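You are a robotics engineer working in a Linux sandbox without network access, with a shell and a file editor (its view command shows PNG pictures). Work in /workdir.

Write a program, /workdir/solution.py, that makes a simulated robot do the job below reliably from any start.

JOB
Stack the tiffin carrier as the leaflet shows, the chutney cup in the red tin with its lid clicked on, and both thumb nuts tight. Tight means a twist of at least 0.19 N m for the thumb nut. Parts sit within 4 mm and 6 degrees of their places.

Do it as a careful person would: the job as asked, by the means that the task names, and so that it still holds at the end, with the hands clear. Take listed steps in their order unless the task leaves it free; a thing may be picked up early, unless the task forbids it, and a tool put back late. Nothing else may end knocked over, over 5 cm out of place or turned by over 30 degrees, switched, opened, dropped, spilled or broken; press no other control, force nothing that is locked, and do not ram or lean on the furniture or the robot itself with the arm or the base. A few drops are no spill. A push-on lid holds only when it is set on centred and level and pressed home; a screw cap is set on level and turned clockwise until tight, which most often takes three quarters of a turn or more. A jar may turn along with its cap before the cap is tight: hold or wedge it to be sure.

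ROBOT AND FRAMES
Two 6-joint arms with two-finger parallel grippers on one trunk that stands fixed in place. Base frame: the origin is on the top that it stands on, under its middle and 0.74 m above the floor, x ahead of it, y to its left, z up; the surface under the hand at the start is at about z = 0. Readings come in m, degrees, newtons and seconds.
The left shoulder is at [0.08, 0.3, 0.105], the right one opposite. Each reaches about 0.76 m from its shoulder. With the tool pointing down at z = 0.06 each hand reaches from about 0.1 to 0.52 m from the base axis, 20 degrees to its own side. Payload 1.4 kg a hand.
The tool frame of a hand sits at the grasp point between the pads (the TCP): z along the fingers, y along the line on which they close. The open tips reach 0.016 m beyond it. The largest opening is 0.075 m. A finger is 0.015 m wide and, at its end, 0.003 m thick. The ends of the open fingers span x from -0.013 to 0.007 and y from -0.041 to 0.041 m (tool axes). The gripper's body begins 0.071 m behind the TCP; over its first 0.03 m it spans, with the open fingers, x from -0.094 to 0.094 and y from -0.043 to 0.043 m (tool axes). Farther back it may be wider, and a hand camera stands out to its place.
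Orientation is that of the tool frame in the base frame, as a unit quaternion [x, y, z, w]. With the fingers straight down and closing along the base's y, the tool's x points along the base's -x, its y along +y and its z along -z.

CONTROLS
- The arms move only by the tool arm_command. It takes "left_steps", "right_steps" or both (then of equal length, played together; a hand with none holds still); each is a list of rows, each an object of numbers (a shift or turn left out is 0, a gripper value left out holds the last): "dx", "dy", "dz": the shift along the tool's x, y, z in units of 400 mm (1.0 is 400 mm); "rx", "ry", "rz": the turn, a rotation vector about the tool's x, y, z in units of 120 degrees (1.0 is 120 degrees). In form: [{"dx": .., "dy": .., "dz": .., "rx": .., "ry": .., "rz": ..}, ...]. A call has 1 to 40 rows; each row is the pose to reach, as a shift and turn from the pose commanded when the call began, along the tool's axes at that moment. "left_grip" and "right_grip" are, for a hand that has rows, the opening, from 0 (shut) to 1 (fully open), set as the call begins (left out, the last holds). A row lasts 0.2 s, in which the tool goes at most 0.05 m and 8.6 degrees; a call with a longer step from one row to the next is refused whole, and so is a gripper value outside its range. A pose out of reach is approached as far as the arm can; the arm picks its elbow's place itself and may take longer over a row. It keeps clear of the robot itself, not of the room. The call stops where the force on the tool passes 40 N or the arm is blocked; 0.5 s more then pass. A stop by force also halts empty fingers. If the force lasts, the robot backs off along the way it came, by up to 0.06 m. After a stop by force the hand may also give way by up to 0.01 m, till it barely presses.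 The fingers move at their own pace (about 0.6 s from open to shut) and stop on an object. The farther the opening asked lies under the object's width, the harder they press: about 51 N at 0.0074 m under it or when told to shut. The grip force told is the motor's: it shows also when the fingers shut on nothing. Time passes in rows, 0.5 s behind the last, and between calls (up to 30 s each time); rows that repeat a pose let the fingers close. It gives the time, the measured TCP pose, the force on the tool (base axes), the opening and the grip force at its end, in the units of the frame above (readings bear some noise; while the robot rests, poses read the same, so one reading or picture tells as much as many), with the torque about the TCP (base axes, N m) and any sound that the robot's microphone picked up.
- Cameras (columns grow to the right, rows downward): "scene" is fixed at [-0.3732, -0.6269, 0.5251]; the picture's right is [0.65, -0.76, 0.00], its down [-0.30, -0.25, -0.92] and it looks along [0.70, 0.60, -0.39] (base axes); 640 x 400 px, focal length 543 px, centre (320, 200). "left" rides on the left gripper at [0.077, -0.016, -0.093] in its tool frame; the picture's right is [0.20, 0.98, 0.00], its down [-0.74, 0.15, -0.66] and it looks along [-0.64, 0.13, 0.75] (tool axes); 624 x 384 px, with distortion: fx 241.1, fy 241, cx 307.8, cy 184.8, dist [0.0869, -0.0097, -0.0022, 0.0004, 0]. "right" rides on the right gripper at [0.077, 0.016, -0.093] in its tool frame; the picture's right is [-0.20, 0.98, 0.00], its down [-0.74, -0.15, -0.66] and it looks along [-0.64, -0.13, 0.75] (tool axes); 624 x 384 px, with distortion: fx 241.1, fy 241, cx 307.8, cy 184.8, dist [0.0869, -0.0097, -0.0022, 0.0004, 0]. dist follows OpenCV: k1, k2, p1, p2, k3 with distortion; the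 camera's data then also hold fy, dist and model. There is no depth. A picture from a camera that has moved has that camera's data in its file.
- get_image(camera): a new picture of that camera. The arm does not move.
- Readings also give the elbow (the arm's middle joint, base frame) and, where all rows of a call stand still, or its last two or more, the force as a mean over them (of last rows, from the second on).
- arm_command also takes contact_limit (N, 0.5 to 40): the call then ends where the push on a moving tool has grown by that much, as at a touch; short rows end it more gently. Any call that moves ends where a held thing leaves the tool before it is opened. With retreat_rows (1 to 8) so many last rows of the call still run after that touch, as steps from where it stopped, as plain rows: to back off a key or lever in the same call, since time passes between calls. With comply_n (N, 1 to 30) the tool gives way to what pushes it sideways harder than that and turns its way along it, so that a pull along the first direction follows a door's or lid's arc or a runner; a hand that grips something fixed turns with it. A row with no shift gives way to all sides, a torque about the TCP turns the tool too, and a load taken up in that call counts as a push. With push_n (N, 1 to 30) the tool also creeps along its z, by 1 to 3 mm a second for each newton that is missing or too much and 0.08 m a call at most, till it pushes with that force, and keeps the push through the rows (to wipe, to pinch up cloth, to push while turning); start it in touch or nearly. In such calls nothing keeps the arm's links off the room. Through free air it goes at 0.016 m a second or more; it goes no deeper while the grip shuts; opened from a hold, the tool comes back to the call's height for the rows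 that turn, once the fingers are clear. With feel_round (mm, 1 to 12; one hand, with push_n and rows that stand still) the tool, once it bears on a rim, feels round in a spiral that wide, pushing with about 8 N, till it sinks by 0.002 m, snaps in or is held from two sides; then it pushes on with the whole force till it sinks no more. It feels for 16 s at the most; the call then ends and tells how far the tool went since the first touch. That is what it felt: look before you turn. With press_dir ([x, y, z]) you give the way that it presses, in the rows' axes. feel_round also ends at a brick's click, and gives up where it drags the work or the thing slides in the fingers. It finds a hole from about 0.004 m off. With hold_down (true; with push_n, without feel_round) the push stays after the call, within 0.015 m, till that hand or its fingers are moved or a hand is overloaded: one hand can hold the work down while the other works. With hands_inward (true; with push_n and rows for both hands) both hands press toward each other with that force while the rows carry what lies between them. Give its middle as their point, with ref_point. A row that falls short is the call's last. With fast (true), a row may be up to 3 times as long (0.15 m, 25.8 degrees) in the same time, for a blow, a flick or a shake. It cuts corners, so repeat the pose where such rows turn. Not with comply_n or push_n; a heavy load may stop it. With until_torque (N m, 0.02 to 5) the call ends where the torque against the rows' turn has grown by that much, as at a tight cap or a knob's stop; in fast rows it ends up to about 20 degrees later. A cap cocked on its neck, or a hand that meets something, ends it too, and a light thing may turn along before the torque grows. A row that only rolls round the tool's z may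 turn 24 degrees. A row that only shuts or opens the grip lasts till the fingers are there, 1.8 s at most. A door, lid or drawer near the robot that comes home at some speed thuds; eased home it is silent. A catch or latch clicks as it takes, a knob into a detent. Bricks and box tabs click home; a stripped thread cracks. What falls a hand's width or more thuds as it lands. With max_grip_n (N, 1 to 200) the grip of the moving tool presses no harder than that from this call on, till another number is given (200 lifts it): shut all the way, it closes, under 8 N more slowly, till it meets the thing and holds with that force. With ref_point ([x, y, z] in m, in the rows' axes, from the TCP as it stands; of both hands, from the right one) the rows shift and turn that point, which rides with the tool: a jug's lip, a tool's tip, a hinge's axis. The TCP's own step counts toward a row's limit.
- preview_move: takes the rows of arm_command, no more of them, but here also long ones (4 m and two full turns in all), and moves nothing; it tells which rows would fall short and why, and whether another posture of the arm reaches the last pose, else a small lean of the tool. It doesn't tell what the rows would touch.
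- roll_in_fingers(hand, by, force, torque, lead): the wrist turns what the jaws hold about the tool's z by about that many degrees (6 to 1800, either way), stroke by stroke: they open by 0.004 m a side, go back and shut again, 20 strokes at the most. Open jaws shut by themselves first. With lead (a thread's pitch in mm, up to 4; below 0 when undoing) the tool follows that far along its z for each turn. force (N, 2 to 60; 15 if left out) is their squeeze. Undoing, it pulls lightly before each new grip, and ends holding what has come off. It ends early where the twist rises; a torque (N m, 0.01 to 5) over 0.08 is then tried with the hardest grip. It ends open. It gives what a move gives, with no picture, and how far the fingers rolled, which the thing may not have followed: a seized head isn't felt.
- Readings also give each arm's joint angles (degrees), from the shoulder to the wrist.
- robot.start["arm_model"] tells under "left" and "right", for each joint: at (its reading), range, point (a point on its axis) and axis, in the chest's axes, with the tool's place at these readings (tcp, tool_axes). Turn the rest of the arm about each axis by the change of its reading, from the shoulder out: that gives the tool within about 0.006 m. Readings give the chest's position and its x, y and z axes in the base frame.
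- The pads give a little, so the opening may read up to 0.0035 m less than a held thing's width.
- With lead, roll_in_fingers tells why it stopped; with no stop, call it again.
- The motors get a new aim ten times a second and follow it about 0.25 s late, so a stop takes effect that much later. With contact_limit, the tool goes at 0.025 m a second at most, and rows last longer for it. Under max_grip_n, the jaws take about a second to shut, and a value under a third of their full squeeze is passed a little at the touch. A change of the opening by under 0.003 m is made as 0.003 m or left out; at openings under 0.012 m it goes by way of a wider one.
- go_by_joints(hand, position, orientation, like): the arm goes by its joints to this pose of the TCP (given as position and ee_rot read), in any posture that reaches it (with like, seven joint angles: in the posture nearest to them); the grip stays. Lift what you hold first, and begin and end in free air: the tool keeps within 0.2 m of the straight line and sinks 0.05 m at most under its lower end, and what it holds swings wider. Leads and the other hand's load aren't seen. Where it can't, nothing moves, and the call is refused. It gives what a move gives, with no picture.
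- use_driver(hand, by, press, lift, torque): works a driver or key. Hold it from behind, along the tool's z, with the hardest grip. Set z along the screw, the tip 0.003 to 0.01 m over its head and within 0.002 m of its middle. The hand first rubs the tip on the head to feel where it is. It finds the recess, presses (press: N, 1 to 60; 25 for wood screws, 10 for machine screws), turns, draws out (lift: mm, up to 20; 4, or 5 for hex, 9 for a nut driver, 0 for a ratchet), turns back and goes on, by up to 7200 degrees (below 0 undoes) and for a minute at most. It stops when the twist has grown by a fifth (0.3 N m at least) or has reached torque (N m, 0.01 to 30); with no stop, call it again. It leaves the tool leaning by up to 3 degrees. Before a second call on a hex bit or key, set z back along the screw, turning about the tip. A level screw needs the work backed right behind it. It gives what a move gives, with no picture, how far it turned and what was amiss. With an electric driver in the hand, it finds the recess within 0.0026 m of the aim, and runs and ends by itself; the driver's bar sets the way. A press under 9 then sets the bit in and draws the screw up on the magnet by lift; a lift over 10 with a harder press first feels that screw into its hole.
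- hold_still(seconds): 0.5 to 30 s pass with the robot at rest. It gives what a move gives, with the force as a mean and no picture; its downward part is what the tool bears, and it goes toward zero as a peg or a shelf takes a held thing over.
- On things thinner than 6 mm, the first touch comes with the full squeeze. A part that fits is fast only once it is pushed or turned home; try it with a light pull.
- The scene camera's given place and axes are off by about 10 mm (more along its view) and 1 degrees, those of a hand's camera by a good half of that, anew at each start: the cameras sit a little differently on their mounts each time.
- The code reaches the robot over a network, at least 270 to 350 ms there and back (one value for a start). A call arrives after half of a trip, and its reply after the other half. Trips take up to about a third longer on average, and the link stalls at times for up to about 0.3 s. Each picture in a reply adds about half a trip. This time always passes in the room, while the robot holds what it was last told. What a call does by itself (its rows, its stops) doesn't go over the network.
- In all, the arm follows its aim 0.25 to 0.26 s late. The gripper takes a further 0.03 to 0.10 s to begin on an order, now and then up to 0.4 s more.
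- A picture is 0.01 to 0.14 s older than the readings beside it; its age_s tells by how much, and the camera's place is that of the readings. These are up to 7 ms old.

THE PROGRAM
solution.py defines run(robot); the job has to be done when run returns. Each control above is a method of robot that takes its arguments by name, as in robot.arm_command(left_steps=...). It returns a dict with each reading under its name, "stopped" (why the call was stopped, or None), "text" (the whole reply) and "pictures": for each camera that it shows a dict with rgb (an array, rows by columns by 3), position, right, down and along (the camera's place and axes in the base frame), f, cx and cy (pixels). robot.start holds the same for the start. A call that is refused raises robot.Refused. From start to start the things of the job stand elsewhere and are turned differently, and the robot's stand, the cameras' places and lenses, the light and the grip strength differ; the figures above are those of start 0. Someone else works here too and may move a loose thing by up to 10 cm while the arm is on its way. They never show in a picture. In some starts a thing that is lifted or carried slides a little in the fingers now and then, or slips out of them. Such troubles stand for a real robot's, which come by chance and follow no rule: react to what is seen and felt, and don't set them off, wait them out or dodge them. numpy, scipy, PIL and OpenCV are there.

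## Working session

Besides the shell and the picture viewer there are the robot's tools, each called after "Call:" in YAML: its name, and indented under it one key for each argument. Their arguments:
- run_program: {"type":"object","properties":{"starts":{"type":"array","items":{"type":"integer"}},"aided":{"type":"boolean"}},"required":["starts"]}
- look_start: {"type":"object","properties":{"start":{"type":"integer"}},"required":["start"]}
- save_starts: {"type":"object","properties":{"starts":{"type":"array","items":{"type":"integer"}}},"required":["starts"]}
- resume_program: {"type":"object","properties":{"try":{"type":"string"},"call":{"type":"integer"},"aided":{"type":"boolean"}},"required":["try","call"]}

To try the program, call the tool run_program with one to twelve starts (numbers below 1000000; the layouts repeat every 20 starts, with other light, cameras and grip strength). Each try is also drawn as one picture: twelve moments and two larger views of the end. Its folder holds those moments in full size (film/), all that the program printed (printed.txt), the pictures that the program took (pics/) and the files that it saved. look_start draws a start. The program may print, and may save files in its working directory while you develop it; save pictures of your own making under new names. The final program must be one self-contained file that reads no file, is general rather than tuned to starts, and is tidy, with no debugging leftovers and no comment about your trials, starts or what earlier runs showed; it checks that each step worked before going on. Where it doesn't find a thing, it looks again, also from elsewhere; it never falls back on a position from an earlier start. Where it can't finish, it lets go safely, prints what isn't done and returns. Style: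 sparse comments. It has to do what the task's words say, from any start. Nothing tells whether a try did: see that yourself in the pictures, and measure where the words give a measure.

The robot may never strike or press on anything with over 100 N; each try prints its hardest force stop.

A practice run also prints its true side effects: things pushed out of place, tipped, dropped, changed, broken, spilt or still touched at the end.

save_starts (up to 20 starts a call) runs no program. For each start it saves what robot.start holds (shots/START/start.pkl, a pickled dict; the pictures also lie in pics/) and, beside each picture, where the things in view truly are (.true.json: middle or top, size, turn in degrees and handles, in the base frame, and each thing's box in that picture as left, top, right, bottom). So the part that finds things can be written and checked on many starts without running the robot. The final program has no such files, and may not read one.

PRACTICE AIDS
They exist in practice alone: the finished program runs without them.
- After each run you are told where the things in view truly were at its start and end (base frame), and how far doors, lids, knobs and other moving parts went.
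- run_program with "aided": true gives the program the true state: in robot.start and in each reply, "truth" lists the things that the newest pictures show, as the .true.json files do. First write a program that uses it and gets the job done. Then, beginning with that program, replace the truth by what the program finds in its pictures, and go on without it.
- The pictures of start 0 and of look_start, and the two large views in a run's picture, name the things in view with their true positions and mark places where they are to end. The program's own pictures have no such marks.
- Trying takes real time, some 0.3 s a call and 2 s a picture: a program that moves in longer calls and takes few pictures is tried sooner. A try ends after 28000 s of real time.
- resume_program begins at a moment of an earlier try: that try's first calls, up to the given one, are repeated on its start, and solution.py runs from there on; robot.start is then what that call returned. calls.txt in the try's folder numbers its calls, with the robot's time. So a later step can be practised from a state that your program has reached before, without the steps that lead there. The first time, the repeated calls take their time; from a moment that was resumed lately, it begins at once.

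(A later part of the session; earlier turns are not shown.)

```bash
cd /workdir && cat src/arm.py src/plan.py
```

```text
# ---------------------------------------------------------------- moving an arm

LAG = np.array([0.35, 0.35, 0.33, 0.6, 0.58, 0.63])  # degrees by which friction holds each joint back
LAG_BY_LOAD, SAG_BY_LOAD = np.array([[0, 0.125, 0.1, 0.45, 1.0, 0], [0, 0.025, 0, 0.15, 0.5, 0]])
STIFFNESS = np.array([80.0, 80.0, 80.0, 10.0, 10.0, 10.0])
LEAD = np.array([0.0, 0.0, 0.0, 0.8, 0.8, 0.8])  # rows by which the wrist trails the arm
LEVERS = rad([0.45, 0.45, 0.35, 0.27, 0.25, 0.25])
MARGIN, BERTH = 0.025, 0.02  # room kept round a travelling arm, and more of it between the arms
WIDEST, EMPTY = 0.075, 0.0009
REST = np.array([40.0, -25, 85, 82, 0, 0])
MIRROR = {"left": np.ones(6), "right": np.array([-1, 1, 1, 1, -1, -1])}
FINGERTIP = np.array([0.006, 0.0, 0.016])

# millimetres in the tool frame: z, x of each ball, y beyond the pad, radius
FINGER_BALLS = ((11, (3, -4), 1.5, 3), (0, (3, -5, -13), 2, 3.5), (-15, (2, -7, -16, -25), 3, 4.5),
                (-28, (0, -12, -24, -36), 6, 6.5), (-42, (-2, -17, -32, -47), 10, 9), (-57, (-4, -23, -42, -61), 13, 11))
LINK_BALLS = [np.array(balls) for balls in (
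    [(0, 0, z, 0.048) for z in np.linspace(0, UPPER_ARM, 6)],
    [(FOREARM[0], 0, z, 0.045) for z in np.linspace(0.02, FOREARM[2], 6)],
    [(0, 0, 0.04, 0.045), (0, 0, WRIST, 0.045)])]


class Setback(Exception):
    """A step went wrong, but may be tried again."""


class Stopped(Setback):
    """A call ended early, at a touch or a twist."""


class Blocked(Setback):
    """There is no room for a move."""


def hand_balls(side, opening):
    balls = [(x, s * (y + 500 * opening), z, r) for s in (-1, 1) for z, xs, y, r in FINGER_BALLS for x in xs]
    balls += [(x, y, -83, 23) for x in (-75, -44, -13) for y in (-26, 0, 26)]
    balls += [(-44, 0, -115, 38), (-44, 0, -150, 38), (80, -16 * SIGN[side], -98, 28), (45, 0, -112, 20), (15, 0, -120, 20)]
    return np.array(balls) / 1000


def placed(balls, T):
    """Balls (x, y, z, radius) as they lie at each of the poses T."""
    centres = apply(T, balls[:, :3])
    return np.concatenate([centres, np.broadcast_to(balls[:, 3:], centres.shape[:-1] + (1,))], -1)


def apart(balls, others):
    between = spatial.distance.cdist(balls[..., :3].reshape(-1, 3), others[:, :3]) - others[:, 3]
    return between.min(1).reshape(balls.shape[:-1]) - balls[..., 3]


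def drawn_off(T, by):
    """A tool pose moved back and up, but not along the line on which the fingers close."""
    return shift(*unit(UP - T[2, 1] * T[:3, 1] - abs(T[2, 1]) * T[:3, 2]) * by) @ T


def span(a, b):
    return norm((a - b) * LEVERS, axis=-1)


def line(a, b, step):
    return np.linspace(a, b, int(span(a, b) / step) + 2)[1:]


class Arm:
    def __init__(self, robot, scene, side):
        self.robot, self.scene, self.side, self.hand = robot, scene, side, scene.hands[side]
        self.aim, self.reading = read_pose(side, robot.start), robot.start
        self.bias, self.other, self.heard, self.perch = np.zeros(6), None, "", 0.0
        self.rest = REST * MIRROR[side]

    @property
    def q(self):
        return self.hand.linkage.q

    def pose(self):
        return self.hand.tool.pose()

    def held(self):
        return next((thing for thing in self.scene.things if thing.parent is self.hand.tool), None)

    def balls(self, q, opening=None, loaded=True):
        """The arm at each of the joint readings q as balls: first its links, then the hand and its load."""
        chain = [self.hand.linkage.base @ link for link in links(self.side, q + self.hand.linkage.bend(q))]
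        tool = hand_balls(self.side, self.hand.opening if opening is None else opening)
        if loaded and self.held():
            tool = np.r_[tool, placed(self.held().balls, self.held().local)]
        return np.concatenate([placed(b, T) for b, T in zip(LINK_BALLS + [tool], chain[:3] + chain[4:])], -2)

    def room(self, balls, skip=(), other_at=None):
        """For each ball, the way to the nearest obstacle."""
        tool = balls[:, sum(map(len, LINK_BALLS)):]
        room = self.scene.room(balls, skip)
        trunk = np.concatenate([balls[:, :4], np.broadcast_to((*arm_root(self.side)[:2], 0.035, 0.055), balls[:, :1].shape)], 1)
        own = norm(tool[:, :, None, :3] - trunk[:, None, :, :3], axis=3) - trunk[:, None, :, 3]
        room[:, -tool.shape[1]:] = np.minimum(room[:, -tool.shape[1]:], own.min(2) - tool[..., 3])
        return np.minimum(room, apart(balls, self.other.balls(self.other.q if other_at is None else other_at)) - BERTH)

    def route(self, goal, opening):
        """Joint readings to pass through on a free way to the goal."""
        start = self.q

        def room(q):
            return self.room(self.balls(q, opening)).min(1)

        def passable(a, b):
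            q = line(a, b, 0.008)
            need = np.minimum(ends[0] + 0.15 * span(q, start), ends[1] + 0.15 * span(q, goal)) - 0.002
            return (room(q) >= np.minimum(need, MARGIN)).all()

        ends = room(np.array([start, goal]))
        if passable(start, goal):
            return [goal]
        for scatter in (0.6, 1.0, 1.6, 2.2):
            between = start + RANDOM.uniform(-0.2, 1.2, (400, 1)).clip(0, 1) * (goal - start)
            noise = RANDOM.normal(size=(400, 6)) * scatter * (16, 16, 12, 4, 8, 12) - (0, 10 * scatter, 0, 0, 0, 0)
            noise[:, 3] -= noise[:, 1] + noise[:, 2]
            vias = np.clip(between + noise, JOINT_LOW + 4, JOINT_HIGH - 4)
            vias = vias[joint_margin(vias) > 3]
            nodes = np.r_[[start, goal], vias[room(vias) > MARGIN][:80]]
            costs, passed = span(nodes[:, None], nodes) + 0.03, set()
            for _ in range(250):
                before, way = sparse.csgraph.dijkstra(costs, indices=1, return_predecessors=True)[1], [0]
                if before[0] < 0:
                    break
                while way[-1] != 1:
                    way.append(before[way[-1]])
                for a, b in zip(way, way[1:]):
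                    if (a, b) not in passed and not passable(nodes[a], nodes[b]):
                        costs[a, b] = costs[b, a] = 0
                        break
                    passed.add((a, b))
                else:
                    return list(nodes[way[1:]])
        raise Blocked("no free way for the %s arm" % self.side)

    def take(self, reading):
        self.reading, self.heard = reading, self.heard + reading.get("heard", "")
        self.scene.read(reading)

    def find_aim(self):
        """After a stop the commanded pose is unknown, so command the one where the tool is."""
        self.aim = read_pose(self.side, self.reading)
        with suppress(self.robot.Refused):
            self.take(self.robot.go_by_joints(
                hand=self.side, position=self.reading[self.side + "_position"],
                orientation=self.reading[self.side + "_ee_rot"], like=self.reading[self.side + "_joint angles"]))

    def give(self, q, force, point):
        """The joints' give under a force (base axes) on a point of the tool."""
        force = forward(self.side, q)[:3, :3].T @ force
        return deg(joint_rates(self.side, q).T @ np.r_[force, np.cross(point, force)] / STIFFNESS)

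    def aims(self, path):
        """The poses to command for a row of joint readings: beyond them by what friction and the load will take."""
        held, slack, aims = self.held(), np.zeros(6), []
        steps = np.diff(np.r_[[self.q], path, path[-1:]], axis=0)
        for q, load, step, ahead in zip(path, burden(self.side, path), steps, steps[1:]):
            slack = np.where(np.abs(step) > 0.01, np.sign(step), slack)
            sag = SAG_BY_LOAD * load + (self.give(q, -held.weight * UP, held.local[:3, 3]) if held else 0)
            lag = slack * (LAG + LAG_BY_LOAD * np.abs(load)) + ahead * LEAD
            aims.append(np.clip(q + lag + self.bias - sag, JOINT_LOW - 1, JOINT_HIGH + 1))
        return forward(self.side, np.array(aims))

    def play(self, path, opening=None):
        send({self: self.aims(path)}, opening)
        debug("play", self, path[-1], np.zeros(6))

    def travel(self, goal, opening=None):
        corners = np.array([self.q] + self.route(goal, max(self.hand.opening, opening or 0)))
        along = np.r_[0, np.cumsum(span(corners[1:], corners[:-1]))]
        t = np.linspace(0, 1, int(along[-1] / 0.026) + 4)[1:]
        t = (t - 0.12 * np.sin(2 * np.pi * t)) * along[-1]
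        self.play(np.array([np.interp(np.r_[t, t[-1]], along, joint) for joint in corners.T]).T, opening)
        self.perch = self.hand.pose_at(goal)[2, 3]

    def joints_for(self, T):
        """Joint readings for tool poses; at the ends of the joints' ranges the tool leans a little."""
        q = self.hand.joints_for(T[..., None, :, :] @ turn("y", np.array(sorted(range(-7, 8), key=abs), float)))
        able = joint_margin(q) > 0
        if not able.any(-1).all():
            raise Setback("out of the %s arm's reach" % self.side)
        return np.take_along_axis(q, able.argmax(-1)[..., None, None], -2)[..., 0, :]

    def slide(self, T, speed, rest=2, opening=None):
        """Go straight to T; joints that would hardly move are left where they are."""
        start = self.pose()
        far, angle = gap(start, T)
        path = self.joints_for(np.array([blend(start, T, t) for t in np.linspace(0, 1, int(max(far, angle / 300) / speed / 0.2) + 2)[1:]]))
        path = np.where(np.abs(path - self.q).max(0) < 0.06, self.q, path)
        self.play(np.r_[path, np.repeat(path[-1:], rest, 0)], opening)

    def rise(self):
        """Go up to the height from which the hand came down; slanting fingers first draw off what is between them."""
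        if self.pose()[2, 3] < self.perch - 0.004 and abs(self.pose()[2, 1]) > 0.2 and not self.held():
            self.slide(drawn_off(self.pose(), 0.028), 0.04, 0)
        if self.pose()[2, 3] < self.perch - 0.004:
            self.slide(raised(self.pose(), self.perch - self.pose()[2, 3]), 0.06)

    def settle(self, T):
        """Come to T exactly: back off, then return slowly the way that a descent from there goes."""
        goal = self.joints_for(T)
        down = goal - self.hand.joints_for(raised(T, 0.004))
        way = np.where(np.abs(down) > 0.05, np.sign(down), (1, 1, 1, -1, -1, 1))
        back = goal - np.nan_to_num(down) - way * (0.4, 0.4, 0.4, 0.8, 0.8, 0.8)
        self.play(np.r_[line(self.q, back, 0.012), [back] * 2, np.linspace(back, goal, 8)[1:], [goal] * 3])
        self.bias += np.clip(0.7 * (goal - self.q), -0.7, 0.7)

    def nudge(self, T, tolerance):
        """Take up what is left of the way to T."""
        for _ in range(2):
            if gap(self.pose(), T)[0] > tolerance:
                goal = self.joints_for(T)
                self.play(np.array([np.where(np.abs(goal - self.q) < 0.08, self.q, goal)] * 3))
                self.bias += np.clip(0.7 * (goal - self.q), -0.3, 0.3)

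    def press(self, force):
        """Push down with the fingertips, aiming beyond them by what the joints will give."""
        ramp = np.r_[np.linspace(0, 1, 6)[1:], 1, 1, 0.5, 0, 0]
        with suppress(Stopped):
            send({self: forward(self.side, self.q - np.outer(ramp, self.give(self.q, force * UP, FINGERTIP)))})

    def grip(self, opening, force=200):
        send({self: [self.aim]}, opening, force)
        return self.hand.opening

    def look(self, things):
        return self.scene.see(self.side, self.robot.get_image(camera=self.side)["pictures"][self.side], things)


def send(aims, opening=None, force=200, **options):
    """Command a row of tool poses for one arm or for both, in as many calls as it takes."""
    arms = list(aims)
    rows, scale = [[arm.aim for arm in arms]], np.repeat([0.4, rad(120)], 3)
    for poses in zip(*aims.values()):
        moves = list(zip(rows[-1], poses))
        n = int(np.max([np.divide(gap(*move), (0.048, 8.3)) for move in moves])) + 1
        rows += [[blend(*move, (i + 1) / n) for move in moves] for i in range(n)]
    del rows[0]
    if opening is not None:
        options.update({arm.side + "_grip": float(np.clip(opening / WIDEST, 0, 1)) for arm in arms}, max_grip_n=force)
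    while rows:
        steps = np.array([[untwist(inv(arm.aim) @ T) / scale for arm, T in zip(arms, row)] for row in rows[:40]])
        count = int(np.cumprod(np.abs(steps).max((1, 2)) < 0.98).sum())
        for i, arm in enumerate(arms):
            options[arm.side + "_steps"] = [dict(zip(("dx", "dy", "dz", "rx", "ry", "rz"), step)) for step in steps[:count, i].tolist()]
        reading = arms[0].robot.arm_command(**options)
        for arm, aim in zip(arms, rows[count - 1]):
            arm.aim = aim
            arm.take(reading)
        del rows[:count]
        check(arms, reading)


def check(arms, reading):
    """Raise what went wrong in a call."""
    stopped, missed = reading["stopped"] or "", False
    if stopped or "out of reach" in reading["text"]:
        debug("short", stopped[:90] or reading["text"][reading["text"].index("out of reach"):][:200])
        for arm in arms:
            far, angle = gap(arm.aim, read_pose(arm.side, reading))
            missed |= far > 0.025 or angle > 8
            arm.find_aim()
    for arm in (arms[0], arms[0].other):
        if arm.held() and ("left the tool" in stopped and arm in arms or arm.hand.opening < EMPTY):
            arm.held().lose()
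            raise Setback("it slipped out of the fingers")
    if stopped:
        raise Stopped(stopped)
    if missed:
        raise Setback("a hand couldn't follow its way")


# ---------------------------------------------------------------- planning

LEANS = np.arange(-60, 61, 5.0)
HOVER = 0.1


class Hold:
    """The ways to hold a thing: tool poses in its frame, by turn about its axis and by style."""

    def __init__(self, styles, awkward, turns, width, play, force):
        self.poses = turn("z", np.arange(turns)[:, None] * 360 / turns) @ styles
        self.awkward, self.width, self.gape, self.force = awkward, width, min(width + 2 * play, WIDEST), force
        self.loose = max(width + 0.007, 0.013)


def by_wall():
    styles = [shift(0, s * TIN_RADIUS, TIN_HEIGHT - 0.006) @ leaning(LEANS) @ shift(0.004, 0, -0.002) for s in (-1, 1)]
    return Hold(np.concatenate(styles), np.tile(LEANS, 2), 48, 0.002, 0.011, 200)


def by_sides(radius, lowest, middle, play, force):
    """Across a cylinder: from above with the fingertips no lower than lowest, or round its middle if it has tipped."""
    drop = np.maximum(*(x * np.sin(rad(LEANS)) + z * np.cos(rad(LEANS)) for x, z in ((0.0055, 0.0025), (-0.008, -0.0025))))
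    styles, awkward = [shift(0, 0, lowest + drop) @ leaning(LEANS) @ shift(-0.001, 0, -0.0135)], [LEANS]
    for depth, unease in ((0.009, 70), (0.013, 85)):
        styles.append(shift(0, 0, middle) @ leaning(np.arange(75, 286, 15.0)) @ shift(0, 0, -depth))
        awkward.append(np.full(len(styles[-1]), unease))
    return Hold(np.concatenate(styles), np.concatenate(awkward), 48, 2 * radius, play, force)


def by_bar():
    lean, tilt = (a.ravel() for a in np.meshgrid(LEANS, np.arange(-100, 101, 5.0)))
    styles = shift(0, 0, 0.034) @ turn("x", tilt) @ leaning(lean) @ shift(0.002, 0, np.where(np.abs(tilt) > 60, -0.012, -0.004))
    return Hold(styles, np.hypot(lean, np.minimum(np.abs(tilt), 75)), 2, 0.0134, 0.009, 200)


def strain(arm, poses, rise, opening, skip=()):
    """How poorly the arm stands at each pose and can rise from it; infinite where it can't."""
    shape, poses = poses.shape[:-2], poses.reshape(-1, 4, 4)
    q = arm.hand.joints_for(poses)
    margin = np.minimum(joint_margin(q), joint_margin(arm.hand.joints_for(raised(poses, rise))))
    cost, able = np.full(len(poses), np.inf), margin > 3
    if able.any():
        room = arm.room(arm.balls(q[able], opening, False), skip, arm.other.rest)
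        tight = ((0.012 - room).clip(0) ** 2).sum(1) / 0.012 ** 2
        cost[able] = np.where(room.min(1) > 0, tight + ((13 - margin[able]).clip(0) / 6) ** 2, np.inf)
    return cost.reshape(shape)


def sight(targets, eyes, seen):
    """What cameras at eyes tell about the shift and turn of a thing whose points they see."""
    rays = targets - eyes[:, None]
    length = norm(rays, axis=2, keepdims=True)
    across = (np.eye(3) - rays[..., None] * rays[..., None, :] / length[..., None] ** 2) * (seen[..., None] / length ** 2)[..., None]
    J = np.concatenate([np.broadcast_to(np.eye(3), (len(targets), 3, 3)), np.cross(UP, targets - targets.mean(0))[..., None] / ROD], 2)
    return (J.swapaxes(1, 2) @ across @ J).sum(1)


def in_view(arm, tools, targets, blinds):
    cameras = tools @ arm.hand.camera.local
    seen = arm.hand.lens.shows(apply(inv(cameras), targets), 45)
    own = apply(inv(tools), targets).reshape(-1, 3)
    seen &= ~hand_shape(arm.side, arm.hand.opening).hides(own, arm.hand.camera.local[:3, 3], 0.011).reshape(seen.shape)
    for shape, T in blinds:
        for k, target in enumerate(apply(inv(T), targets)):
            seen[:, k] &= ~shape.hides(apply(inv(T), cameras[:, :3, 3]), target, 0.001)
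    return cameras[:, :3, 3], seen


def vantage(arm, targets, blinds, known, avoid=None, steep=-1.0):
    """Joint readings from which the arm's camera adds most to what is known of the targets."""
    n, centre = 12000, targets.mean(0)
    heading = deg(np.arctan2(*(centre - arm_root(arm.side))[1::-1]))
    tools = turn("z", heading + RANDOM.uniform(-90, 90, n)) @ leaning(RANDOM.uniform(0, 100, n)) @ turn("z", RANDOM.uniform(-180, 180, n))
    rays = np.c_[RANDOM.uniform(-0.7, 0.7, n), RANDOM.uniform(-0.5, 0.2, n), np.ones(n)]
    points = apply(arm.hand.camera.local, rays / norm(rays, axis=1, keepdims=True) * RANDOM.uniform(0.15, 0.34, (n, 1)))
    tools[:, :3, 3] = centre - np.einsum("nij,nj->ni", tools[:, :3, :3], points)
    q, tools = np.r_[[arm.q], arm.hand.joints_for(tools)], np.r_[[arm.pose()], tools]
    able = joint_margin(q) > 4
    q, (eyes, seen) = q[able], in_view(arm, tools[able], targets, blinds)
    doubt = np.sqrt(np.diagonal(inv(sight(targets, eyes, seen) + known + 2 * np.eye(4)), 0, 1, 2) @ (1, 1, 0.3, 1))
    shallow = (steep - (eyes - centre)[:, 2] / norm(eyes - centre, axis=1)).clip(0)
    cost = doubt * (3 - 2 * seen.mean(1)) * (1 + 0.25 * span(q, arm.q)) * (1 + 10 * shallow)
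    for batch in np.array_split(np.argsort(cost), len(cost) // 100 + 1):
        balls = arm.balls(q[batch])
        room = arm.room(balls) if avoid is None else np.minimum(arm.room(balls), apart(balls, avoid) - BERTH)
        free = batch[room.min(1) > MARGIN + 0.005]
        if len(free):
            debug("vantage", arm, q[free[0]], doubt[free[0]], seen[free[0]], eyes[free[0]] - centre)
            return q[free[0]]
    raise Blocked("no place from which the %s hand could look" % arm.side)
```

```bash
cd /workdir && cat src/kin.py src/shapes.py src/things.py
```

```text
import os
from contextlib import suppress

os.environ.setdefault("OMP_NUM_THREADS", "1")

import cv2
import numpy as np
from scipy import ndimage, sparse, spatial
from scipy.spatial.transform import Rotation

cv2.setNumThreads(1)

SIDES = ("left", "right")
SIGN = {"left": 1.0, "right": -1.0}
UP = np.array([0.0, 0.0, 1.0])
rad, deg, norm, inv = np.radians, np.degrees, np.linalg.norm, np.linalg.inv


# ---------------------------------------------------------------- poses

def pose(rot=None, at=None):
    T = np.eye(4)
    if rot is not None:
        T[:3, :3] = rot
    if at is not None:
        T[:3, 3] = at
    return T


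def shift(x, y, z):
    T = np.zeros(np.broadcast(x, y, z).shape + (4, 4)) + np.eye(4)
    T[..., 0, 3], T[..., 1, 3], T[..., 2, 3] = x, y, z
    return T


def turn(axis, angle):
    i, j = ((1, 2), (2, 0), (0, 1))["xyz".index(axis)]
    c, s = np.cos(rad(angle)), np.sin(rad(angle))
    T = np.zeros(np.shape(angle) + (4, 4)) + np.eye(4)
    T[..., i, i], T[..., i, j], T[..., j, i], T[..., j, j] = c, -s, s, c
    return T


def apply(T, points):
    return np.asarray(points) @ T[..., :3, :3].swapaxes(-1, -2) + (T[:3, 3] if T.ndim == 2 else T[..., None, :3, 3])


def twist(v):
    return pose(cv2.Rodrigues(np.array(v[3:6], float))[0], v[:3])


def untwist(T):
    return np.r_[T[:3, 3], Rotation.from_matrix(T[:3, :3]).as_rotvec()]


def adjoint(T):
    R = T[:3, :3]
    return np.block([[R, np.cross(T[:3, 3], R.T).T], [np.zeros((3, 3)), R]])


def spread_of(across, up, tilt, yaw):
    """Standard deviations of a pose, from millimetres and degrees."""
    return np.r_[across / 1000, across / 1000, up / 1000, rad([tilt, tilt, yaw])]


def blend(A, B, t):
    return A @ twist(untwist(inv(A) @ B) * t)


def gap(A, B):
    v = untwist(inv(A) @ B)
    return norm(v[:3]), deg(norm(v[3:]))


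def wrap(angle, period=360.0):
    return (angle + period / 2) % period - period / 2


def yaw_of(T):
    return deg(np.arctan2(T[1, 0], T[0, 0]))


def tilt_of(T):
    return deg(np.arccos(np.clip(T[2, 2], -1, 1)))


def standing(x, y, z, yaw=0.0):
    return shift(x, y, z) @ turn("z", yaw)


def unit(v):
    return np.asarray(v, float) / norm(v)


def raised(T, by):
    return shift(0, 0, by) @ T


def leaning(lean):
    """Fingers down, leaning toward x about the line on which they close."""
    return turn("y", 180 - lean)


# ---------------------------------------------------------------- arm kinematics

UPPER_ARM, FOREARM, WRIST = 0.264, (-0.06, 0.0, 0.245), 0.074
WRIST_TO_TCP = np.array([0.044, 0.0, 0.166])
JOINT_LOW = np.array([-148.0, -88.0, 2.0, -88.0, -88.0, -118.0])
JOINT_HIGH = np.array([148.0, 118.0, 175.0, 88.0, 88.0, 118.0])


def arm_root(side):
    return np.array([0.06, 0.3 * SIGN[side], 0.105])


def links(side, q):
    shoulder = shift(*arm_root(side)) @ turn("z", q[..., 0]) @ shift(0.02, 0, 0) @ turn("y", q[..., 1])
    elbow = shoulder @ shift(0, 0, UPPER_ARM) @ turn("y", q[..., 2])
    pitch = elbow @ shift(*FOREARM) @ turn("y", q[..., 3])
    wrist = pitch @ shift(0, 0, WRIST) @ turn("x", q[..., 4])
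    return shoulder, elbow, pitch, wrist, wrist @ turn("z", q[..., 5]) @ shift(*WRIST_TO_TCP)


def forward(side, q):
    return links(side, q)[-1]


def inverse(side, T):
    """Joint angles of one tool pose or of a stack of them; NaN where out of reach."""
    R = T[..., :3, :3]
    w = T[..., :3, 3] - R @ WRIST_TO_TCP - arm_root(side)
    q0 = np.arctan2(w[..., 1], w[..., 0])
    c, s = np.cos(q0)[..., None], np.sin(q0)[..., None]
    out, across, up = c * R[..., 0, :] + s * R[..., 1, :], c * R[..., 1, :] - s * R[..., 0, :], R[..., 2, :]
    q4 = -np.arcsin(np.clip(across[..., 2], -1, 1))
    q5 = np.arctan2(across[..., 0], across[..., 1])
    pitch = np.arctan2(out[..., 2], up[..., 2]) % (2 * np.pi)
    x = np.hypot(w[..., 0], w[..., 1]) - 0.02 - WRIST * np.sin(pitch)
    z = w[..., 2] - WRIST * np.cos(pitch)
    fore = norm(FOREARM)
    cosine = (x * x + z * z - UPPER_ARM ** 2 - fore ** 2) / (2 * UPPER_ARM * fore)
    bend = np.arccos(np.where(np.abs(cosine) <= 1, cosine, np.nan))
    q1 = np.arctan2(x, z) - np.arctan2(fore * np.sin(bend), UPPER_ARM + fore * np.cos(bend))
    q2 = bend - np.arctan2(FOREARM[0], FOREARM[2])
    return deg(np.stack([q0, q1, q2, pitch - q1 - q2, q4, q5], -1))


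def joint_rates(side, q):
    """The twist of the tool, in its own frame, for a radian of each joint."""
    back = inv(forward(side, q))
    return np.array([untwist(back @ T) for T in forward(side, q + deg(1e-5) * np.eye(6))]).T / 1e-5


def burden(side, q):
    """The torque of the arm's own weight on each joint."""
    chain, torque = links(side, q), np.zeros(q.shape)
    masses = zip(chain, ((0, 0, 0.13), (-0.03, 0, 0.12), (0, 0, 0.05), (0, 0, 0.06)), (15, 10, 4.4, 8.8))
    for i, (link, middle, weight) in enumerate(masses):
        for j in range(i + 1):
            arm, axis = link @ (*middle, 1) - chain[j][..., 3], chain[j][..., int(j < 3)]
            torque[..., j + 1] += weight * (arm[..., 0] * axis[..., 1] - arm[..., 1] * axis[..., 0])
    return torque


def joint_margin(q):
    room = np.minimum(q - JOINT_LOW, JOINT_HIGH - q)
    room[..., 2] = np.minimum(room[..., 2], q[..., 2] - 25)
    return np.nan_to_num(room.min(-1), nan=-90.0)


def read_pose(side, reading):
    return pose(Rotation.from_quat(reading[side + "_ee_rot"]).as_matrix(), reading[side + "_position"])


# ---------------------------------------------------------------- shapes

def circles(*sizes):
    """Points on circles about the z axis, each given by its radius and height."""
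    a = np.arange(24) * np.pi / 12
    return np.concatenate([np.c_[r * np.cos(a), r * np.sin(a), np.full(24, z)] for r, z in sizes])


class Shape:
    """Solids in a thing's own frame, and points on the edges that they can show."""

    def __init__(self):
        self.tubes, self.hulls, self.flanks = [], [], []
        self.points, self.tangents, self.weights = np.zeros((0, 3)), np.zeros((0, 3)), np.zeros(0)
        self.colour, self.spots, self.low_spots, self.tinted, self.hides_itself = None, None, None, False, True

    def add(self, points, tangents, weight):
        self.points = np.r_[self.points, points]
        self.tangents = np.r_[self.tangents, tangents]
        self.weights = np.r_[self.weights, np.full(len(points), weight)]

    def ring(self, radius, z, at=np.eye(4), weight=1.0):
        n = int(np.clip(radius * 3600, 24, 110))
        a = (np.arange(n) + 0.5) * 2 * np.pi / n
        c, s = np.cos(a), np.sin(a)
        self.add(apply(at, np.c_[radius * c, radius * s, np.full(n, z)]),
                 np.c_[-s, c, 0 * a] @ at[:3, :3].T * (2 * np.pi * radius / n), weight)

    def path(self, corners):
        corners = np.array(corners, float)
        for a, b in zip(corners, corners[1:]):
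            n = max(2, int(norm(b - a) / 0.0028))
            self.add(a + np.outer((np.arange(n) + 0.5) / n, b - a), np.tile((b - a) / n, (n, 1)), 1.0)

    def tube(self, outer, inner, low, high, at=np.eye(4), flank=1.0):
        self.tubes.append((inv(at), outer, inner, low, high))
        if flank:
            n = max(2, int((high - low) / 0.0035))
            self.flanks.append((at, outer, low + (np.arange(n) + 0.5) * (high - low) / n, (high - low) / n, flank))

    def hull(self, corners):
        self.hulls.append(spatial.ConvexHull(corners).equations)

    def block(self, low, high):
        self.hull([(x, y, z) for x in (low[0], high[0]) for y in (low[1], high[1]) for z in (low[2], high[2])])

    def outline(self, eye):
        """Edge points, their tangents and weights as seen from eye, hidden ones included."""
        points, tangents, weights = [self.points], [self.tangents], [self.weights]
        for at, radius, heights, step, weight in self.flanks:
            e = apply(inv(at), eye)
            distance = np.hypot(e[0], e[1])
            if distance < 1.05 * radius:
                continue
            for a in np.arctan2(e[1], e[0]) + np.arccos(radius / distance) * np.array([-1, 1]):
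                foot = apply(at, (radius * np.cos(a), radius * np.sin(a), 0))
                points.append(foot + np.outer(heights, at[:3, 2]))
                tangents.append(np.tile(at[:3, 2] * step, (len(heights), 1)))
                weights.append(np.full(len(heights), weight))
        return np.concatenate(points), np.concatenate(tangents), np.concatenate(weights)

    def hides(self, points, eye, grow=-0.0003):
        """Which of the points the solids hide from eye."""
        hidden = np.zeros(len(points), bool)
        with np.errstate(divide="ignore", invalid="ignore"):
            for back, outer, inner, low, high in self.tubes:
                p = apply(back, points)
                d = apply(back, eye) - p
                ta, tb = (low - grow - p[:, 2]) / d[:, 2], (high + grow - p[:, 2]) / d[:, 2]
                t0, t1 = np.maximum(np.minimum(ta, tb), 0), np.minimum(np.maximum(ta, tb), 1)
                a, b, c = (d[:, :2] ** 2).sum(1), (p[:, :2] * d[:, :2]).sum(1), (p[:, :2] ** 2).sum(1)
                near, first, last = (a * t * t + 2 * b * t + c for t in (np.clip(-b / a, t0, t1), t0, t1))
                hidden |= ((t0 < t1) & (near < (outer + grow) ** 2)
                           & (np.maximum(first, last) > (inner - grow) ** 2 * (inner > 0)))
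            for planes in self.hulls:
                over = points @ planes[:, :3].T + planes[:, 3] - grow
                rate = (eye - points) @ planes[:, :3].T
                t = -over / rate
                hidden |= (np.where(rate < 0, t, 0).max(1).clip(0) < np.where(rate >= 0, t, 1).min(1).clip(None, 1))
        return hidden

    def distance(self, points):
        distance = np.full(len(points), np.inf)
        for back, outer, inner, low, high in self.tubes:
            x, y, z = apply(back, points).T
            across = np.hypot(x, y)
            across, along = np.maximum(across - outer, inner - across), np.maximum(z - high, low - z)
            distance = np.minimum(distance, np.hypot(across.clip(0), along.clip(0)))
        for planes in self.hulls:
            distance = np.minimum(distance, (points @ planes[:, :3].T + planes[:, 3]).max(1))
        return distance


# ---------------------------------------------------------------- the parts

ROD, ROD_RADIUS, ROD_TOP = 0.066, 0.003, 0.213
EARS = (shift(-ROD, 0, 0), shift(ROD, 0, 0))
TRAY = 0.004
TIN_RADIUS, TIN_HEIGHT, TIN_PITCH, TIN_FLOOR, TIN_EYE = 0.0539, 0.048, 0.042, 0.0095, 0.0344
CUP_RADIUS, CUP_HEIGHT = 0.022, 0.024
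CAP_RADIUS, CAP_HEIGHT = 0.0252, 0.010
NUT_RADIUS, NUT_HEIGHT, NUT_START, NUT_SEAT, THREAD_PITCH = 0.0127, 0.0143, 0.209, 0.2025, 0.001

# hue from, hue to, least and greatest saturation
COLOURS = {"green": (68, 175, 0.15, 1), "blue": (190, 275, 0.15, 1), "yellow": (28, 68, 0.4, 1),
           "red": (-30, 20, 0.35, 1), "orange": (14, 48, 0.5, 1), "brass": (26, 64, 0.42, 1), "steel": (-180, 360, 0, 0.33)}


def tin_shape(colour):
    shape = Shape()
    shape.tube(0.0545, 0.0527, 0.0065, TIN_HEIGHT)
    shape.tube(0.0527, 0, 0.0065, TIN_FLOOR, flank=0)
    shape.tube(0.0495, 0, 0, 0.0065, flank=0)
    shape.ring(0.0527, TIN_HEIGHT)
    shape.ring(0.055, TIN_HEIGHT)
    shape.ring(0.0526, 0.0464, weight=0.3)
    shape.ring(0.0544, 0.0065, weight=0.4)
    shape.ring(0.0495, 0, weight=0.3)
    shape.ring(0.0526, TIN_FLOOR, weight=0.2)
    for ear in EARS:
        shape.tube(0.0083, 0.0047, TIN_EYE, 0.0403, ear)
        for radius, z in ((0.0083, 0.0403), (0.0047, 0.0403), (0.0083, TIN_EYE), (0.0055, TIN_EYE)):
            shape.ring(radius, z, ear)
    if colour == "red":
        shape.tube(0.0273, 0.0231, 0.001, 0.0146, flank=0)
        shape.ring(0.0273, 0.0146, weight=0.6)
        shape.ring(0.0231, 0.0146, weight=0.6)
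    shape.colour, shape.spots = colour, circles((TIN_RADIUS, TIN_HEIGHT), (0.0545, 0.038), (0.0545, 0.028))
    shape.tinted = True
    return shape


def frame_shape():
    shape = Shape()
    shape.tube(0.0575, 0.055, 0, 0.0083)
    shape.ring(0.0572, 0.0083)
    shape.ring(0.0572, 0, weight=0.5)
    for ear, s in zip(EARS, (-1, 1)):
        shape.tube(0.0029, 0, 0.004, ROD_TOP, ear)
        shape.ring(0.0024, ROD_TOP, ear)
        shape.path([(s * x, y, 0.004) for x, y in ((0.059, -0.0114), (0.0777, -0.0114), (0.0777, 0.0114), (0.059, 0.0114))])
    shape.colour, shape.spots = "steel", circles((0.02, 0.004), (0.04, 0.004))
    return shape


def lid_shape():
    shape = Shape()
    shape.tube(0.0553, 0, 0.005, 0.0086, flank=0)
    shape.ring(0.0553, 0.0086)
    shape.tube(0.0105, 0, 0.0086, 0.0234)
    shape.ring(0.0105, 0.0234)
    shape.ring(0.0105, 0.0086)
    for ear in EARS:
        shape.tube(0.0084, 0.0042, 0.006, 0.0251, ear, 0.5)
        shape.ring(0.0084, 0.0251, ear)
        shape.ring(0.0042, 0.0251, ear)
        shape.ring(0.0084, 0.006, ear, 0.3)
    shape.colour, shape.spots = "steel", circles((0.025, 0.009), (0.045, 0.009))
    return shape


def handle_shape():
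    shape = Shape()
    shape.block((-0.078, -0.0108, 0), (0.078, 0.0108, 0.004))
    shape.path([(0.078 * a, 0.0108 * b, 0.004) for a, b in ((1, 1), (1, -1), (-1, -1), (-1, 1), (1, 1))])
    grip = shift(0, 0, 0.034) @ turn("y", 90)
    shape.tube(0.0067, 0, -0.0188, 0.0188, grip)
    for ear, s in zip(EARS, (-1, 1)):
        shape.ring(0.004, 0.004, ear)
        shape.ring(0.0067, s * 0.0188, grip)
        shape.tube(0.002, 0, 0.004, 0.03, shift(s * 0.0265, 0, 0))
    shape.colour = "steel"
    shape.spots = np.array([(x, y, 0.004) for x in np.linspace(-0.055, 0.055, 12) for y in (-0.005, 0.005)])
    shape.low_spots = shape.spots * (1, 0.0108 / 0.005, 0.5)
    return shape


def cup_shape():
    shape = Shape()
    shape.tube(0.0218, 0.021, 0, CUP_HEIGHT)
    shape.ring(0.0218, CUP_HEIGHT)
    shape.tube(0.021, 0, 0, 0.001, flank=0)
    shape.ring(0.0217, 0, weight=0.4)
    shape.ring(0.0208, 0.001, weight=0.3)
    shape.colour, shape.spots = "steel", circles((0.006, CUP_HEIGHT), (0.015, CUP_HEIGHT))
    shape.low_spots = circles((CUP_RADIUS, CUP_HEIGHT / 2))
    return shape


def cap_shape():
    shape = Shape()
    shape.tube(CAP_RADIUS, 0, 0, CAP_HEIGHT)
    shape.ring(CAP_RADIUS, CAP_HEIGHT)
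    shape.ring(CAP_RADIUS, 0)
    shape.colour, shape.spots = "orange", circles((0.008, CAP_HEIGHT), (0.02, CAP_HEIGHT))
    return shape


def nut_shape():
    shape = Shape()
    shape.tube(NUT_RADIUS, 0, 0.004, NUT_HEIGHT)
    shape.ring(NUT_RADIUS, NUT_HEIGHT)
    shape.ring(NUT_RADIUS, 0.004, weight=0.6)
    shape.ring(0.003, NUT_HEIGHT)
    shape.tube(0.0073, 0, 0, 0.004, flank=0)
    shape.ring(0.0073, 0, weight=0.6)
    shape.ring(0.004, 0, weight=0.6)
    shape.colour, shape.spots = "brass", circles((0.008, NUT_HEIGHT))
    shape.low_spots = circles((NUT_RADIUS, 0.009), (0.01, 0.004))
    return shape


def hand_shape(side, opening):
    shape = Shape()
    for s in (-1, 1):
        def finger(*corners):
            return [(x / 1000, s * (y / 1000 + opening / 2), z / 1000) for x, y, z in corners]

        knuckle = [(6.5, 0, -15), (6.5, 6.2, -15), (-29, 0, -15), (-29, 6.2, -15)]
        shape.hull(finger((6.5, 0, 15), (6.5, 1.5, 15), (-7, 0, 11), (-7, 1.5, 11), *knuckle))
        shape.hull(finger((6.5, 3, -66), (6.5, 23.5, -52), (6.5, 23.5, -66), (-75, 3, -66), (-75, 23.5, -66), *knuckle))
        if s == -SIGN[side]:
            shape.path(finger((5.9, 1, 16), (6.4, 6.2, -15), (6.4, 23.2, -55.8), (6.4, 23.3, -63.4), (5.2, 3.7, -62.4)))
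            inner = (-49.7, 1.3, -39)
        else:
            shape.path(finger((5.9, 1, 16), (6.4, 6.2, -15), (5.9, 21.8, -50.6), (4.6, 23.3, -66)))
            inner = (-51.3, 2.2, -36.9)
        if opening > 0.06:
            shape.path(finger((3.3, -0.5, 13), (-6.8, -1.05, 9.9), inner))
    shape.block((-0.094, -0.05, -0.1), (0.0065, 0.05, -0.064))
    shape.tube(0.03, 0, -0.24, -0.1, shift(-0.044, 0, 0), flank=0)
    shape.hides_itself = False
    return shape
```

```bash
cd /workdir && cat src/picture.py src/track.py
```

```text
# ---------------------------------------------------------------- pictures

BINS = 8
WORTH = 20
ELITE = 24
RANDOM = np.random.default_rng(0)


def camera_pose(data):
    return pose(Rotation.from_matrix(np.c_[data["right"], data["down"], data["along"]]).as_matrix(), data["position"])


def bin_of(normals):
    return np.round(np.arctan2(normals[:, 1], normals[:, 0]) / np.pi * BINS).astype(int) % BINS


class Edges:
    """The edges of an image, by direction."""

    def __init__(self, tone, grain=None):
        self.slope = [cv2.Scharr(tone, cv2.CV_32F, dx, 1 - dx, scale=1 / 32) for dx in (1, 0)]
        self.grain = grain or max(0.35, float(np.median(np.sqrt((self.slope[0] ** 2).sum(2)))))
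        gx, gy = self.slope
        xx, xy, yy = (gx * gx).sum(2), (gx * gy).sum(2), (gy * gy).sum(2)
        self.ridges, self.maps = [], {}
        for a in np.arange(BINS) * np.pi / BINS:
            c, s = float(np.cos(a)), float(np.sin(a))
            power = np.maximum(3.5 * (c * c * xx + 2 * c * s * xy + s * s * yy) - 2.5 * (xx + yy), 0)
            crest = power > 0.6 * cv2.dilate(power, np.ones((3, 3), np.uint8))
            self.ridges.append((100 * self.belief(np.sqrt(power)) * crest).astype(np.uint8))
        self.ridges = np.array(self.ridges)

    def belief(self, strength):
        return strength ** 2 / (strength ** 2 + (4 * self.grain) ** 2)

    def near(self, reach):
        """For each direction, how much likelier (%) than by chance an edge lies within reach of each pixel."""
        if reach not in self.maps:
            layers = []
            for ridge in self.ridges:
                wide = cv2.dilate(ridge, np.ones((reach | 1,) * 2, np.uint8)).astype(np.float32)
                wide = cv2.GaussianBlur(wide, (0, 0), 0.2 + 0.35 * reach)
                layers.append(wide - 0.8 * cv2.blur(wide, (4 * reach + 13,) * 2))
            self.maps[reach] = np.array(layers).astype(np.int8)
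            self.maps[reach][:, (0, -1)] = self.maps[reach][:, :, (0, -1)] = 0
        return self.maps[reach]

    def support(self, pixels, normals, reach):
        maps = self.near(reach)
        u, v = (np.clip(pixels[..., i] + 0.5, 0, maps.shape[2 - i] - 1).astype(np.int32) for i in (0, 1))
        return maps[bin_of(normals), v, u] / np.float32(100)

    def nearest(self, pixels, normals, spread):
        """Like offsets, but coarse, and for many sets of points at once."""
        steps = (np.linspace(-2, 2, 11) * spread).astype(np.float32)
        rows, columns = self.ridges.shape[1:]
        u, v = (np.clip(pixels[..., i, None] + (0.5 + normals[:, i, None] * steps).astype(np.float32), 0, size - 1).astype(np.int32)
                for i, size in enumerate((columns, rows)))
        votes = self.ridges.take((bin_of(normals)[:, None].astype(np.int32) * rows + v) * columns + u) * (np.exp(-0.5 * (steps / spread) ** 2) / 100)
        votes *= votes
        return votes @ steps / (votes.sum(-1) + 1e-6), np.sqrt(votes.max(-1))

    def offsets(self, pixels, normals, spread):
        """For each point, the way along its normal to the likeliest edge, and the trust in that edge."""
        reach = int(np.ceil(2.5 * spread)) + 2
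        steps = np.arange(-reach, reach + 0.1, 0.5)
        gx, gy = (sample(g, pixels[:, None] + steps[:, None] * normals[:, None]) for g in self.slope)
        nx, ny = (normals[:, None, i:i + 1].astype(np.float32) for i in (0, 1))
        s = np.sqrt(np.maximum(((gx * nx + gy * ny) ** 2 - 1.5 * (gy * nx - gx * ny) ** 2).sum(2), 0))
        s = ndimage.gaussian_filter1d(s, 0.8, axis=1)
        a, b, c = s[:, :-2], s[:, 1:-1], s[:, 2:]
        peak = (b > a) & (b >= c)
        at = steps[1:-1] + np.where(peak, 0.25 * (a - c) / np.minimum(a - 2 * b + c, -1e-6), 0)
        vote = peak * self.belief(b) * (b / (s.max(1, keepdims=True) + 1e-6)) ** 0.5 * np.exp(-0.5 * (at / spread) ** 2)
        best = np.arange(len(vote)), vote.argmax(1)
        return at[best], vote[best]


def sample(image, pixels):
    pixels = pixels.astype(np.float32)
    return cv2.remap(image, pixels[..., 0], pixels[..., 1], cv2.INTER_LINEAR, borderMode=cv2.BORDER_REPLICATE)


class Lens:
    def __init__(self, data):
        self.size = np.array(np.shape(data["rgb"])[1::-1])
        self.focal = float(data["f"]), float(data.get("fy", data["f"]))
        self.centre = float(data["cx"]), float(data["cy"])
        self.dist = [float(k) for k in data.get("dist", np.zeros(5))]

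    def project(self, points):
        z = np.maximum(points[..., 2], 1e-3)
        x, y = np.clip(points[..., 0] / z, -2.2, 2.2), np.clip(points[..., 1] / z, -2.2, 2.2)
        k1, k2, p1, p2, k3 = self.dist
        r = x * x + y * y
        radial = 1 + r * (k1 + r * (k2 + r * k3))
        u = x * radial + 2 * p1 * x * y + p2 * (r + 2 * x * x)
        v = y * radial + p1 * (r + 2 * y * y) + 2 * p2 * x * y
        return np.stack([u * self.focal[0] + self.centre[0], v * self.focal[1] + self.centre[1]], -1)

    def shows(self, points, border=4):
        pixels = self.project(points)
        return (points[..., 2] > 0.015) & ((pixels > border) & (pixels < self.size - 1 - border)).all(-1)


class Picture(Lens):
    def __init__(self, data):
        super().__init__(data)
        self.rgb = cv2.GaussianBlur(np.asarray(data["rgb"], np.float32), (0, 0), 0.7)
        self.tone = 60 * np.log1p(self.rgb / 40)
        self.edges = Edges(self.tone)
        self.blinded = cv2.erode((self.rgb.min(2) > 245).astype(np.uint8), np.ones((7, 7), np.uint8))

    def visible(self, points, shape, C, others):
        """Which points of a shape at C (camera frame) are in plain view."""
        seen = self.shows(apply(C, points))
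        u, v = self.project(apply(C, points[seen])).astype(int).T
        seen[seen] = self.blinded[v, u] == 0
        if shape.hides_itself:
            seen[seen] = ~shape.hides(points[seen], inv(C)[:3, 3])
        for other, D in others:
            seen[seen] = ~other.hides(apply(inv(D) @ C, points[seen]), inv(D)[:3, 3], 0.001)
        return seen

    def trace(self, shape, C, others, beyond=0.0):
        """The shape's visible edge points, with their normals in the picture and their weights."""
        points, tangents, weights = shape.outline(inv(C)[:3, 3])
        seen = norm(points[:, :2], axis=1) >= beyond
        seen[seen] = self.visible(points[seen], shape, C, others)
        points = points[seen]
        along = self.project(apply(C, points + tangents[seen])) - self.project(apply(C, points))
        length = norm(along, axis=1) + 1e-9
        return points, np.c_[-along[:, 1], along[:, 0]] / length[:, None], weights[seen] * np.minimum(length / 4, 1)

    def motion(self, points, normals, C):
        """How far the points move along their normals as C is twisted."""
        pixels = self.project(apply(C, points))
        J = np.stack([((self.project(apply(C, points + e * 1e-5)) - pixels) * normals).sum(1) for e in np.eye(3)], 1) / 1e-5
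        return pixels, np.c_[J, np.cross(points, J)]

    def colour_match(self, shape, C, others):
        spots = shape.spots if shape.low_spots is None or unit(inv(C)[:3, 3])[2] > 0.3 else shape.low_spots
        spots = spots[self.visible(spots, shape, C, others)]
        if len(spots) < 4:
            return 0.0
        colours = sample(self.rgb, self.project(apply(C, spots))[None])
        if shape.tinted:
            colours = np.average(colours, 1, np.ptp(colours[0], axis=1) ** 2 + 1)[None].astype(np.float32)
        hue, saturation, value = cv2.cvtColor(colours, cv2.COLOR_RGB2HSV)[0].T
        first, last, least, most = COLOURS[shape.colour]
        least = least * np.interp(value, (225, 255), (1, 0.5))
        return float(np.mean(((hue - first) % 360 < last - first) & (saturation >= least) & (saturation <= most)))

    def plan_view(self, z):
        """The edges of the plane at height z, seen from above on the table's grid."""
        points = apply(inv(self.camera), np.dstack([GRID, np.full(GRID.shape[:2], z)])).astype(np.float32)
        usable = self.shows(points) & (norm(points, axis=2) < 0.62)
        return Edges(sample(self.tone, self.project(points)), self.edges.grain).near(3) * usable


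CELL = 0.002
GRID = np.dstack(np.meshgrid(np.arange(0.0, 0.68, CELL), np.arange(-0.76, 0.76, CELL)))


class Match:
    """A shape fitted to a picture, starting at C, whose twist has the covariance cov."""

    def __init__(self, picture, shape, C, cov, others, reach=np.inf, hops=2):
        self.picture, self.shape, self.start, self.others = picture, shape, C, others
        self.twist, self.amount, self.quality, self.contrast, self.colour, self.surprise = np.zeros(6), 0, 0, 0, 0, 0
        self.prior = np.linalg.inv(cov)
        if self.retrace() and self.search(np.linalg.cholesky(cov), reach, hops):
            self.refine()

    def pose(self):
        return self.start @ twist(self.twist)

    def score(self):
        return (self.quality - 0.4) * self.amount - 0.5 * self.surprise

    def evidence(self):
        return (self.contrast - 0.36) * np.sqrt(self.amount) * (self.amount > 8)

    def retrace(self):
        self.points, self.normals, self.weights = self.picture.trace(self.shape, self.pose(), self.others)
        self.amount = self.weights.sum()
        return self.amount > 4

    def pixels_at(self, twists, points):
        R = self.start[:3, :3] @ Rotation.from_rotvec(twists[:, 3:]).as_matrix()
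        return self.picture.project((points @ R.transpose(0, 2, 1) + apply(self.start, twists[:, :3])[:, None]).astype(np.float32))

    def ranked(self, tries, root, level):
        every = len(self.points) // (150 if level > 1 else 300) + 1
        support = self.picture.edges.support(self.pixels_at(tries @ root.T, self.points[::every]), self.normals[::every], level)
        return tries[np.argsort((tries ** 2).sum(1) * (1 if level > 1 else 0.5) - every * support @ self.weights[::every])]

    def snap(self, tries, root):
        """Pull each of the tries onto the edges next to it."""
        every = len(self.points) // 150 + 1
        points, normals, weights = self.points[::every], self.normals[::every], self.weights[::every] * every
        J = self.picture.motion(points, normals, self.pose())[1] @ root
        for spread in (4, 3, 2, 1.3, 1):
            offset, trust = self.picture.edges.nearest(self.pixels_at(tries @ root.T, points), normals, spread)
            weighted = (trust * weights / spread ** 2)[..., None] * J
            pull = (weighted * offset[..., None]).sum(1) - tries
            tries = tries + np.linalg.solve(weighted.swapaxes(1, 2) @ J + np.eye(6), pull[..., None])[..., 0]
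        return tries

    def search(self, root, reach, hops):
        """Random search on coarse edge maps, then hops from one close fit to the next."""
        J = self.picture.motion(self.points, self.normals, self.start)[1] @ root
        power, axes = np.linalg.eigh(J.T @ (J * self.weights[:, None]) / self.amount)
        pixels, root = np.sqrt(np.maximum(power, 1e-9)), root @ axes
        spread = widest = np.minimum(1.3, reach / pixels)
        best = np.zeros((1, 6))
        for level in (12, 6, 3):
            if np.prod(np.maximum(1, 6 * spread * pixels / level)) > 800 or level == 3:
                count = int(np.clip(40 * np.prod(np.maximum(1, 3 * spread * pixels / level)), 200, 2500))
                tries = best[RANDOM.integers(len(best), size=count)] + RANDOM.normal(size=(count, 6)) * spread
                best = self.ranked(np.r_[best, tries], root, level)[:ELITE]
                self.twist, spread = root @ best[0], np.minimum(np.minimum(spread, 0.6), 0.4 * level / pixels)
                if not self.retrace():
                    return False
        spin = inv(root)[:, 5] * norm(root[5]) * np.isinf(reach)
        for _ in range(hops):
            best = self.ranked(np.r_[best[:1], self.snap(best, root)], root, 1)
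            self.twist = root @ best[0]
            if not self.retrace():
                return False
            steps = RANDOM.normal(size=(ELITE, 6)) * np.minimum(widest, 4 / pixels) * RANDOM.uniform(0.3, 1, (ELITE, 1))
            best = best[0] + np.r_[[np.zeros(6)], steps, np.outer(np.linspace(-3, 3, 12) + RANDOM.normal() * 0.2, spin)]
        return True

    def refine(self):
        for spread in (2.0, 1.5, 1.2, 1.0, 1.0):
            pixels, J = self.picture.motion(self.points, self.normals, self.pose())
            offset, trust = self.picture.edges.offsets(pixels, self.normals, spread)
            weighted = J * (trust * self.weights / (1 + trust @ self.weights / WORTH))[:, None]
            self.info = weighted.T @ J
            self.pull = weighted.T @ offset + self.info @ self.twist
            self.twist = np.linalg.solve(self.info + self.prior, self.pull)
            if spread == 1.5 and not self.retrace():
                return
        self.quality = float(trust @ self.weights / self.amount)
        self.contrast = float(self.picture.edges.support(pixels, self.normals, 3) @ self.weights / self.amount)
        self.surprise = float(self.twist @ self.prior @ self.twist)
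        if self.shape.colour:
            self.colour = self.picture.colour_match(self.shape, self.pose(), self.others)


# ---------------------------------------------------------------- tracking

class Node:
    """An estimated pose; local is relative to the parent, or to the base if there is none."""

    def __init__(self, tracker, parent, local, spread):
        self.tracker, self.parent, self.local = tracker, parent, local
        self.slots = tracker.enrol(self, spread)

    def pose(self):
        return self.parent.pose() @ self.local if self.parent else self.local

    def jacobian(self):
        G = np.eye(len(self.tracker.cov))[self.slots]
        return G + adjoint(inv(self.local)) @ self.parent.jacobian() if self.parent else G

    def correct(self, step):
        self.local = self.local @ twist(step)

    def seen_from(self, other):
        if other is None:
            return self.pose(), self.jacobian()
        C = inv(other.pose()) @ self.pose()
        return C, self.jacobian() - adjoint(inv(C)) @ other.jacobian()

    def loosen(self, spread, keep=1.0):
        cov = self.tracker.cov
        cov[self.slots] *= np.reshape(keep, (-1, 1))
        cov[:, self.slots] *= keep
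        cov[self.slots, self.slots] += np.diag(spread ** 2)

    def reset(self, parent, local, spread):
        self.parent, self.local = parent, local
        self.loosen(spread, keep=0.0)

    def attach(self, parent):
        A = np.eye(len(self.tracker.cov))
        local, A[self.slots] = self.seen_from(parent)
        self.parent, self.local, self.tracker.cov = parent, local, A @ self.tracker.cov @ A.T


class Linkage(Node):
    """The true pose of a tool: read joint angles plus their errors, and the sag of the joints."""

    def __init__(self, tracker, side, q):
        self.tracker, self.side, self.q, self.first = tracker, side, q, q
        self.errors = np.array([0, -1.25, 0.8, 0.2, 0, 0, 0, 0, 0.0008, 0.1, 0.6])
        self.slots = tracker.enrol(self, np.array([0.45, 0.45, 0.45, 2.4, 1.7, 2.4, 0.0013, 0.0013, 0.0013, 0.05, 0.15]))
        self.correct(0)

    def bend(self, q):
        return self.errors[:6] + burden(self.side, q) * self.errors[[9, 9, 9, 10, 10, 10]]

    def correct(self, step):
        self.errors = self.errors + step
        moved = forward(self.side, self.first + self.bend(self.first)) - forward(self.side, self.first)
        self.base = shift(*(self.errors[6:9] - moved[:3, 3]))
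        self.move_to(self.q)

    def move_to(self, q):
        self.q, self.true, self.slopes = q, self.base @ forward(self.side, q + self.bend(q)), None

    def pose(self):
        return self.true

    def jacobian(self):
        if self.slopes is None:
            back, slopes = inv(self.true), np.zeros((6, len(self.tracker.cov)))
            for i, step in enumerate(np.eye(len(self.errors)) * 1e-5):
                self.correct(step)
                slopes[:, self.slots.start + i] = untwist(back @ self.true) / 1e-5
                self.errors = self.errors - step
            self.correct(0)
            self.slopes = slopes
        return self.slopes


class Tracker:
    """One Kalman filter over the errors of both arms and cameras and the poses of all things."""

    def __init__(self):
        self.cov, self.nodes = np.zeros((0, 0)), []

    def enrol(self, node, spread):
        self.nodes.append(node)
        self.cov = np.diag(np.r_[np.diag(self.cov), spread ** 2])
        return slice(len(self.cov) - len(spread), len(self.cov))

    def absorb(self, G, info, pull):
        link = self.cov @ G.T
        gain = link @ np.linalg.inv(np.eye(len(G)) + info @ G @ link)
        self.cov = self.cov - gain @ info @ link.T
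        self.cov = (self.cov + self.cov.T) / 2
        for node in self.nodes:
            node.correct(gain[node.slots] @ pull)

    def absorb_match(self, G, match, floor):
        """No match is trusted beyond floor, a spread about the middle of its points, and less in its distance."""
        middle = np.average(match.points, 0, match.weights)
        root = np.c_[adjoint(shift(*middle)) * floor, np.r_[0.008 * (middle - inv(match.start)[:3, 3]), 0, 0, 0]]
        soften = inv(np.eye(6) + match.info @ root @ root.T)
        self.absorb(G, soften @ match.info, soften @ match.pull)

    def assume(self, node, other, local, spread):
        """Take in that node lies at local in the frame of other."""
        C, G = node.seen_from(other)
        self.absorb(G, np.diag(spread ** -2), untwist(inv(C) @ local) / spread ** 2)
```

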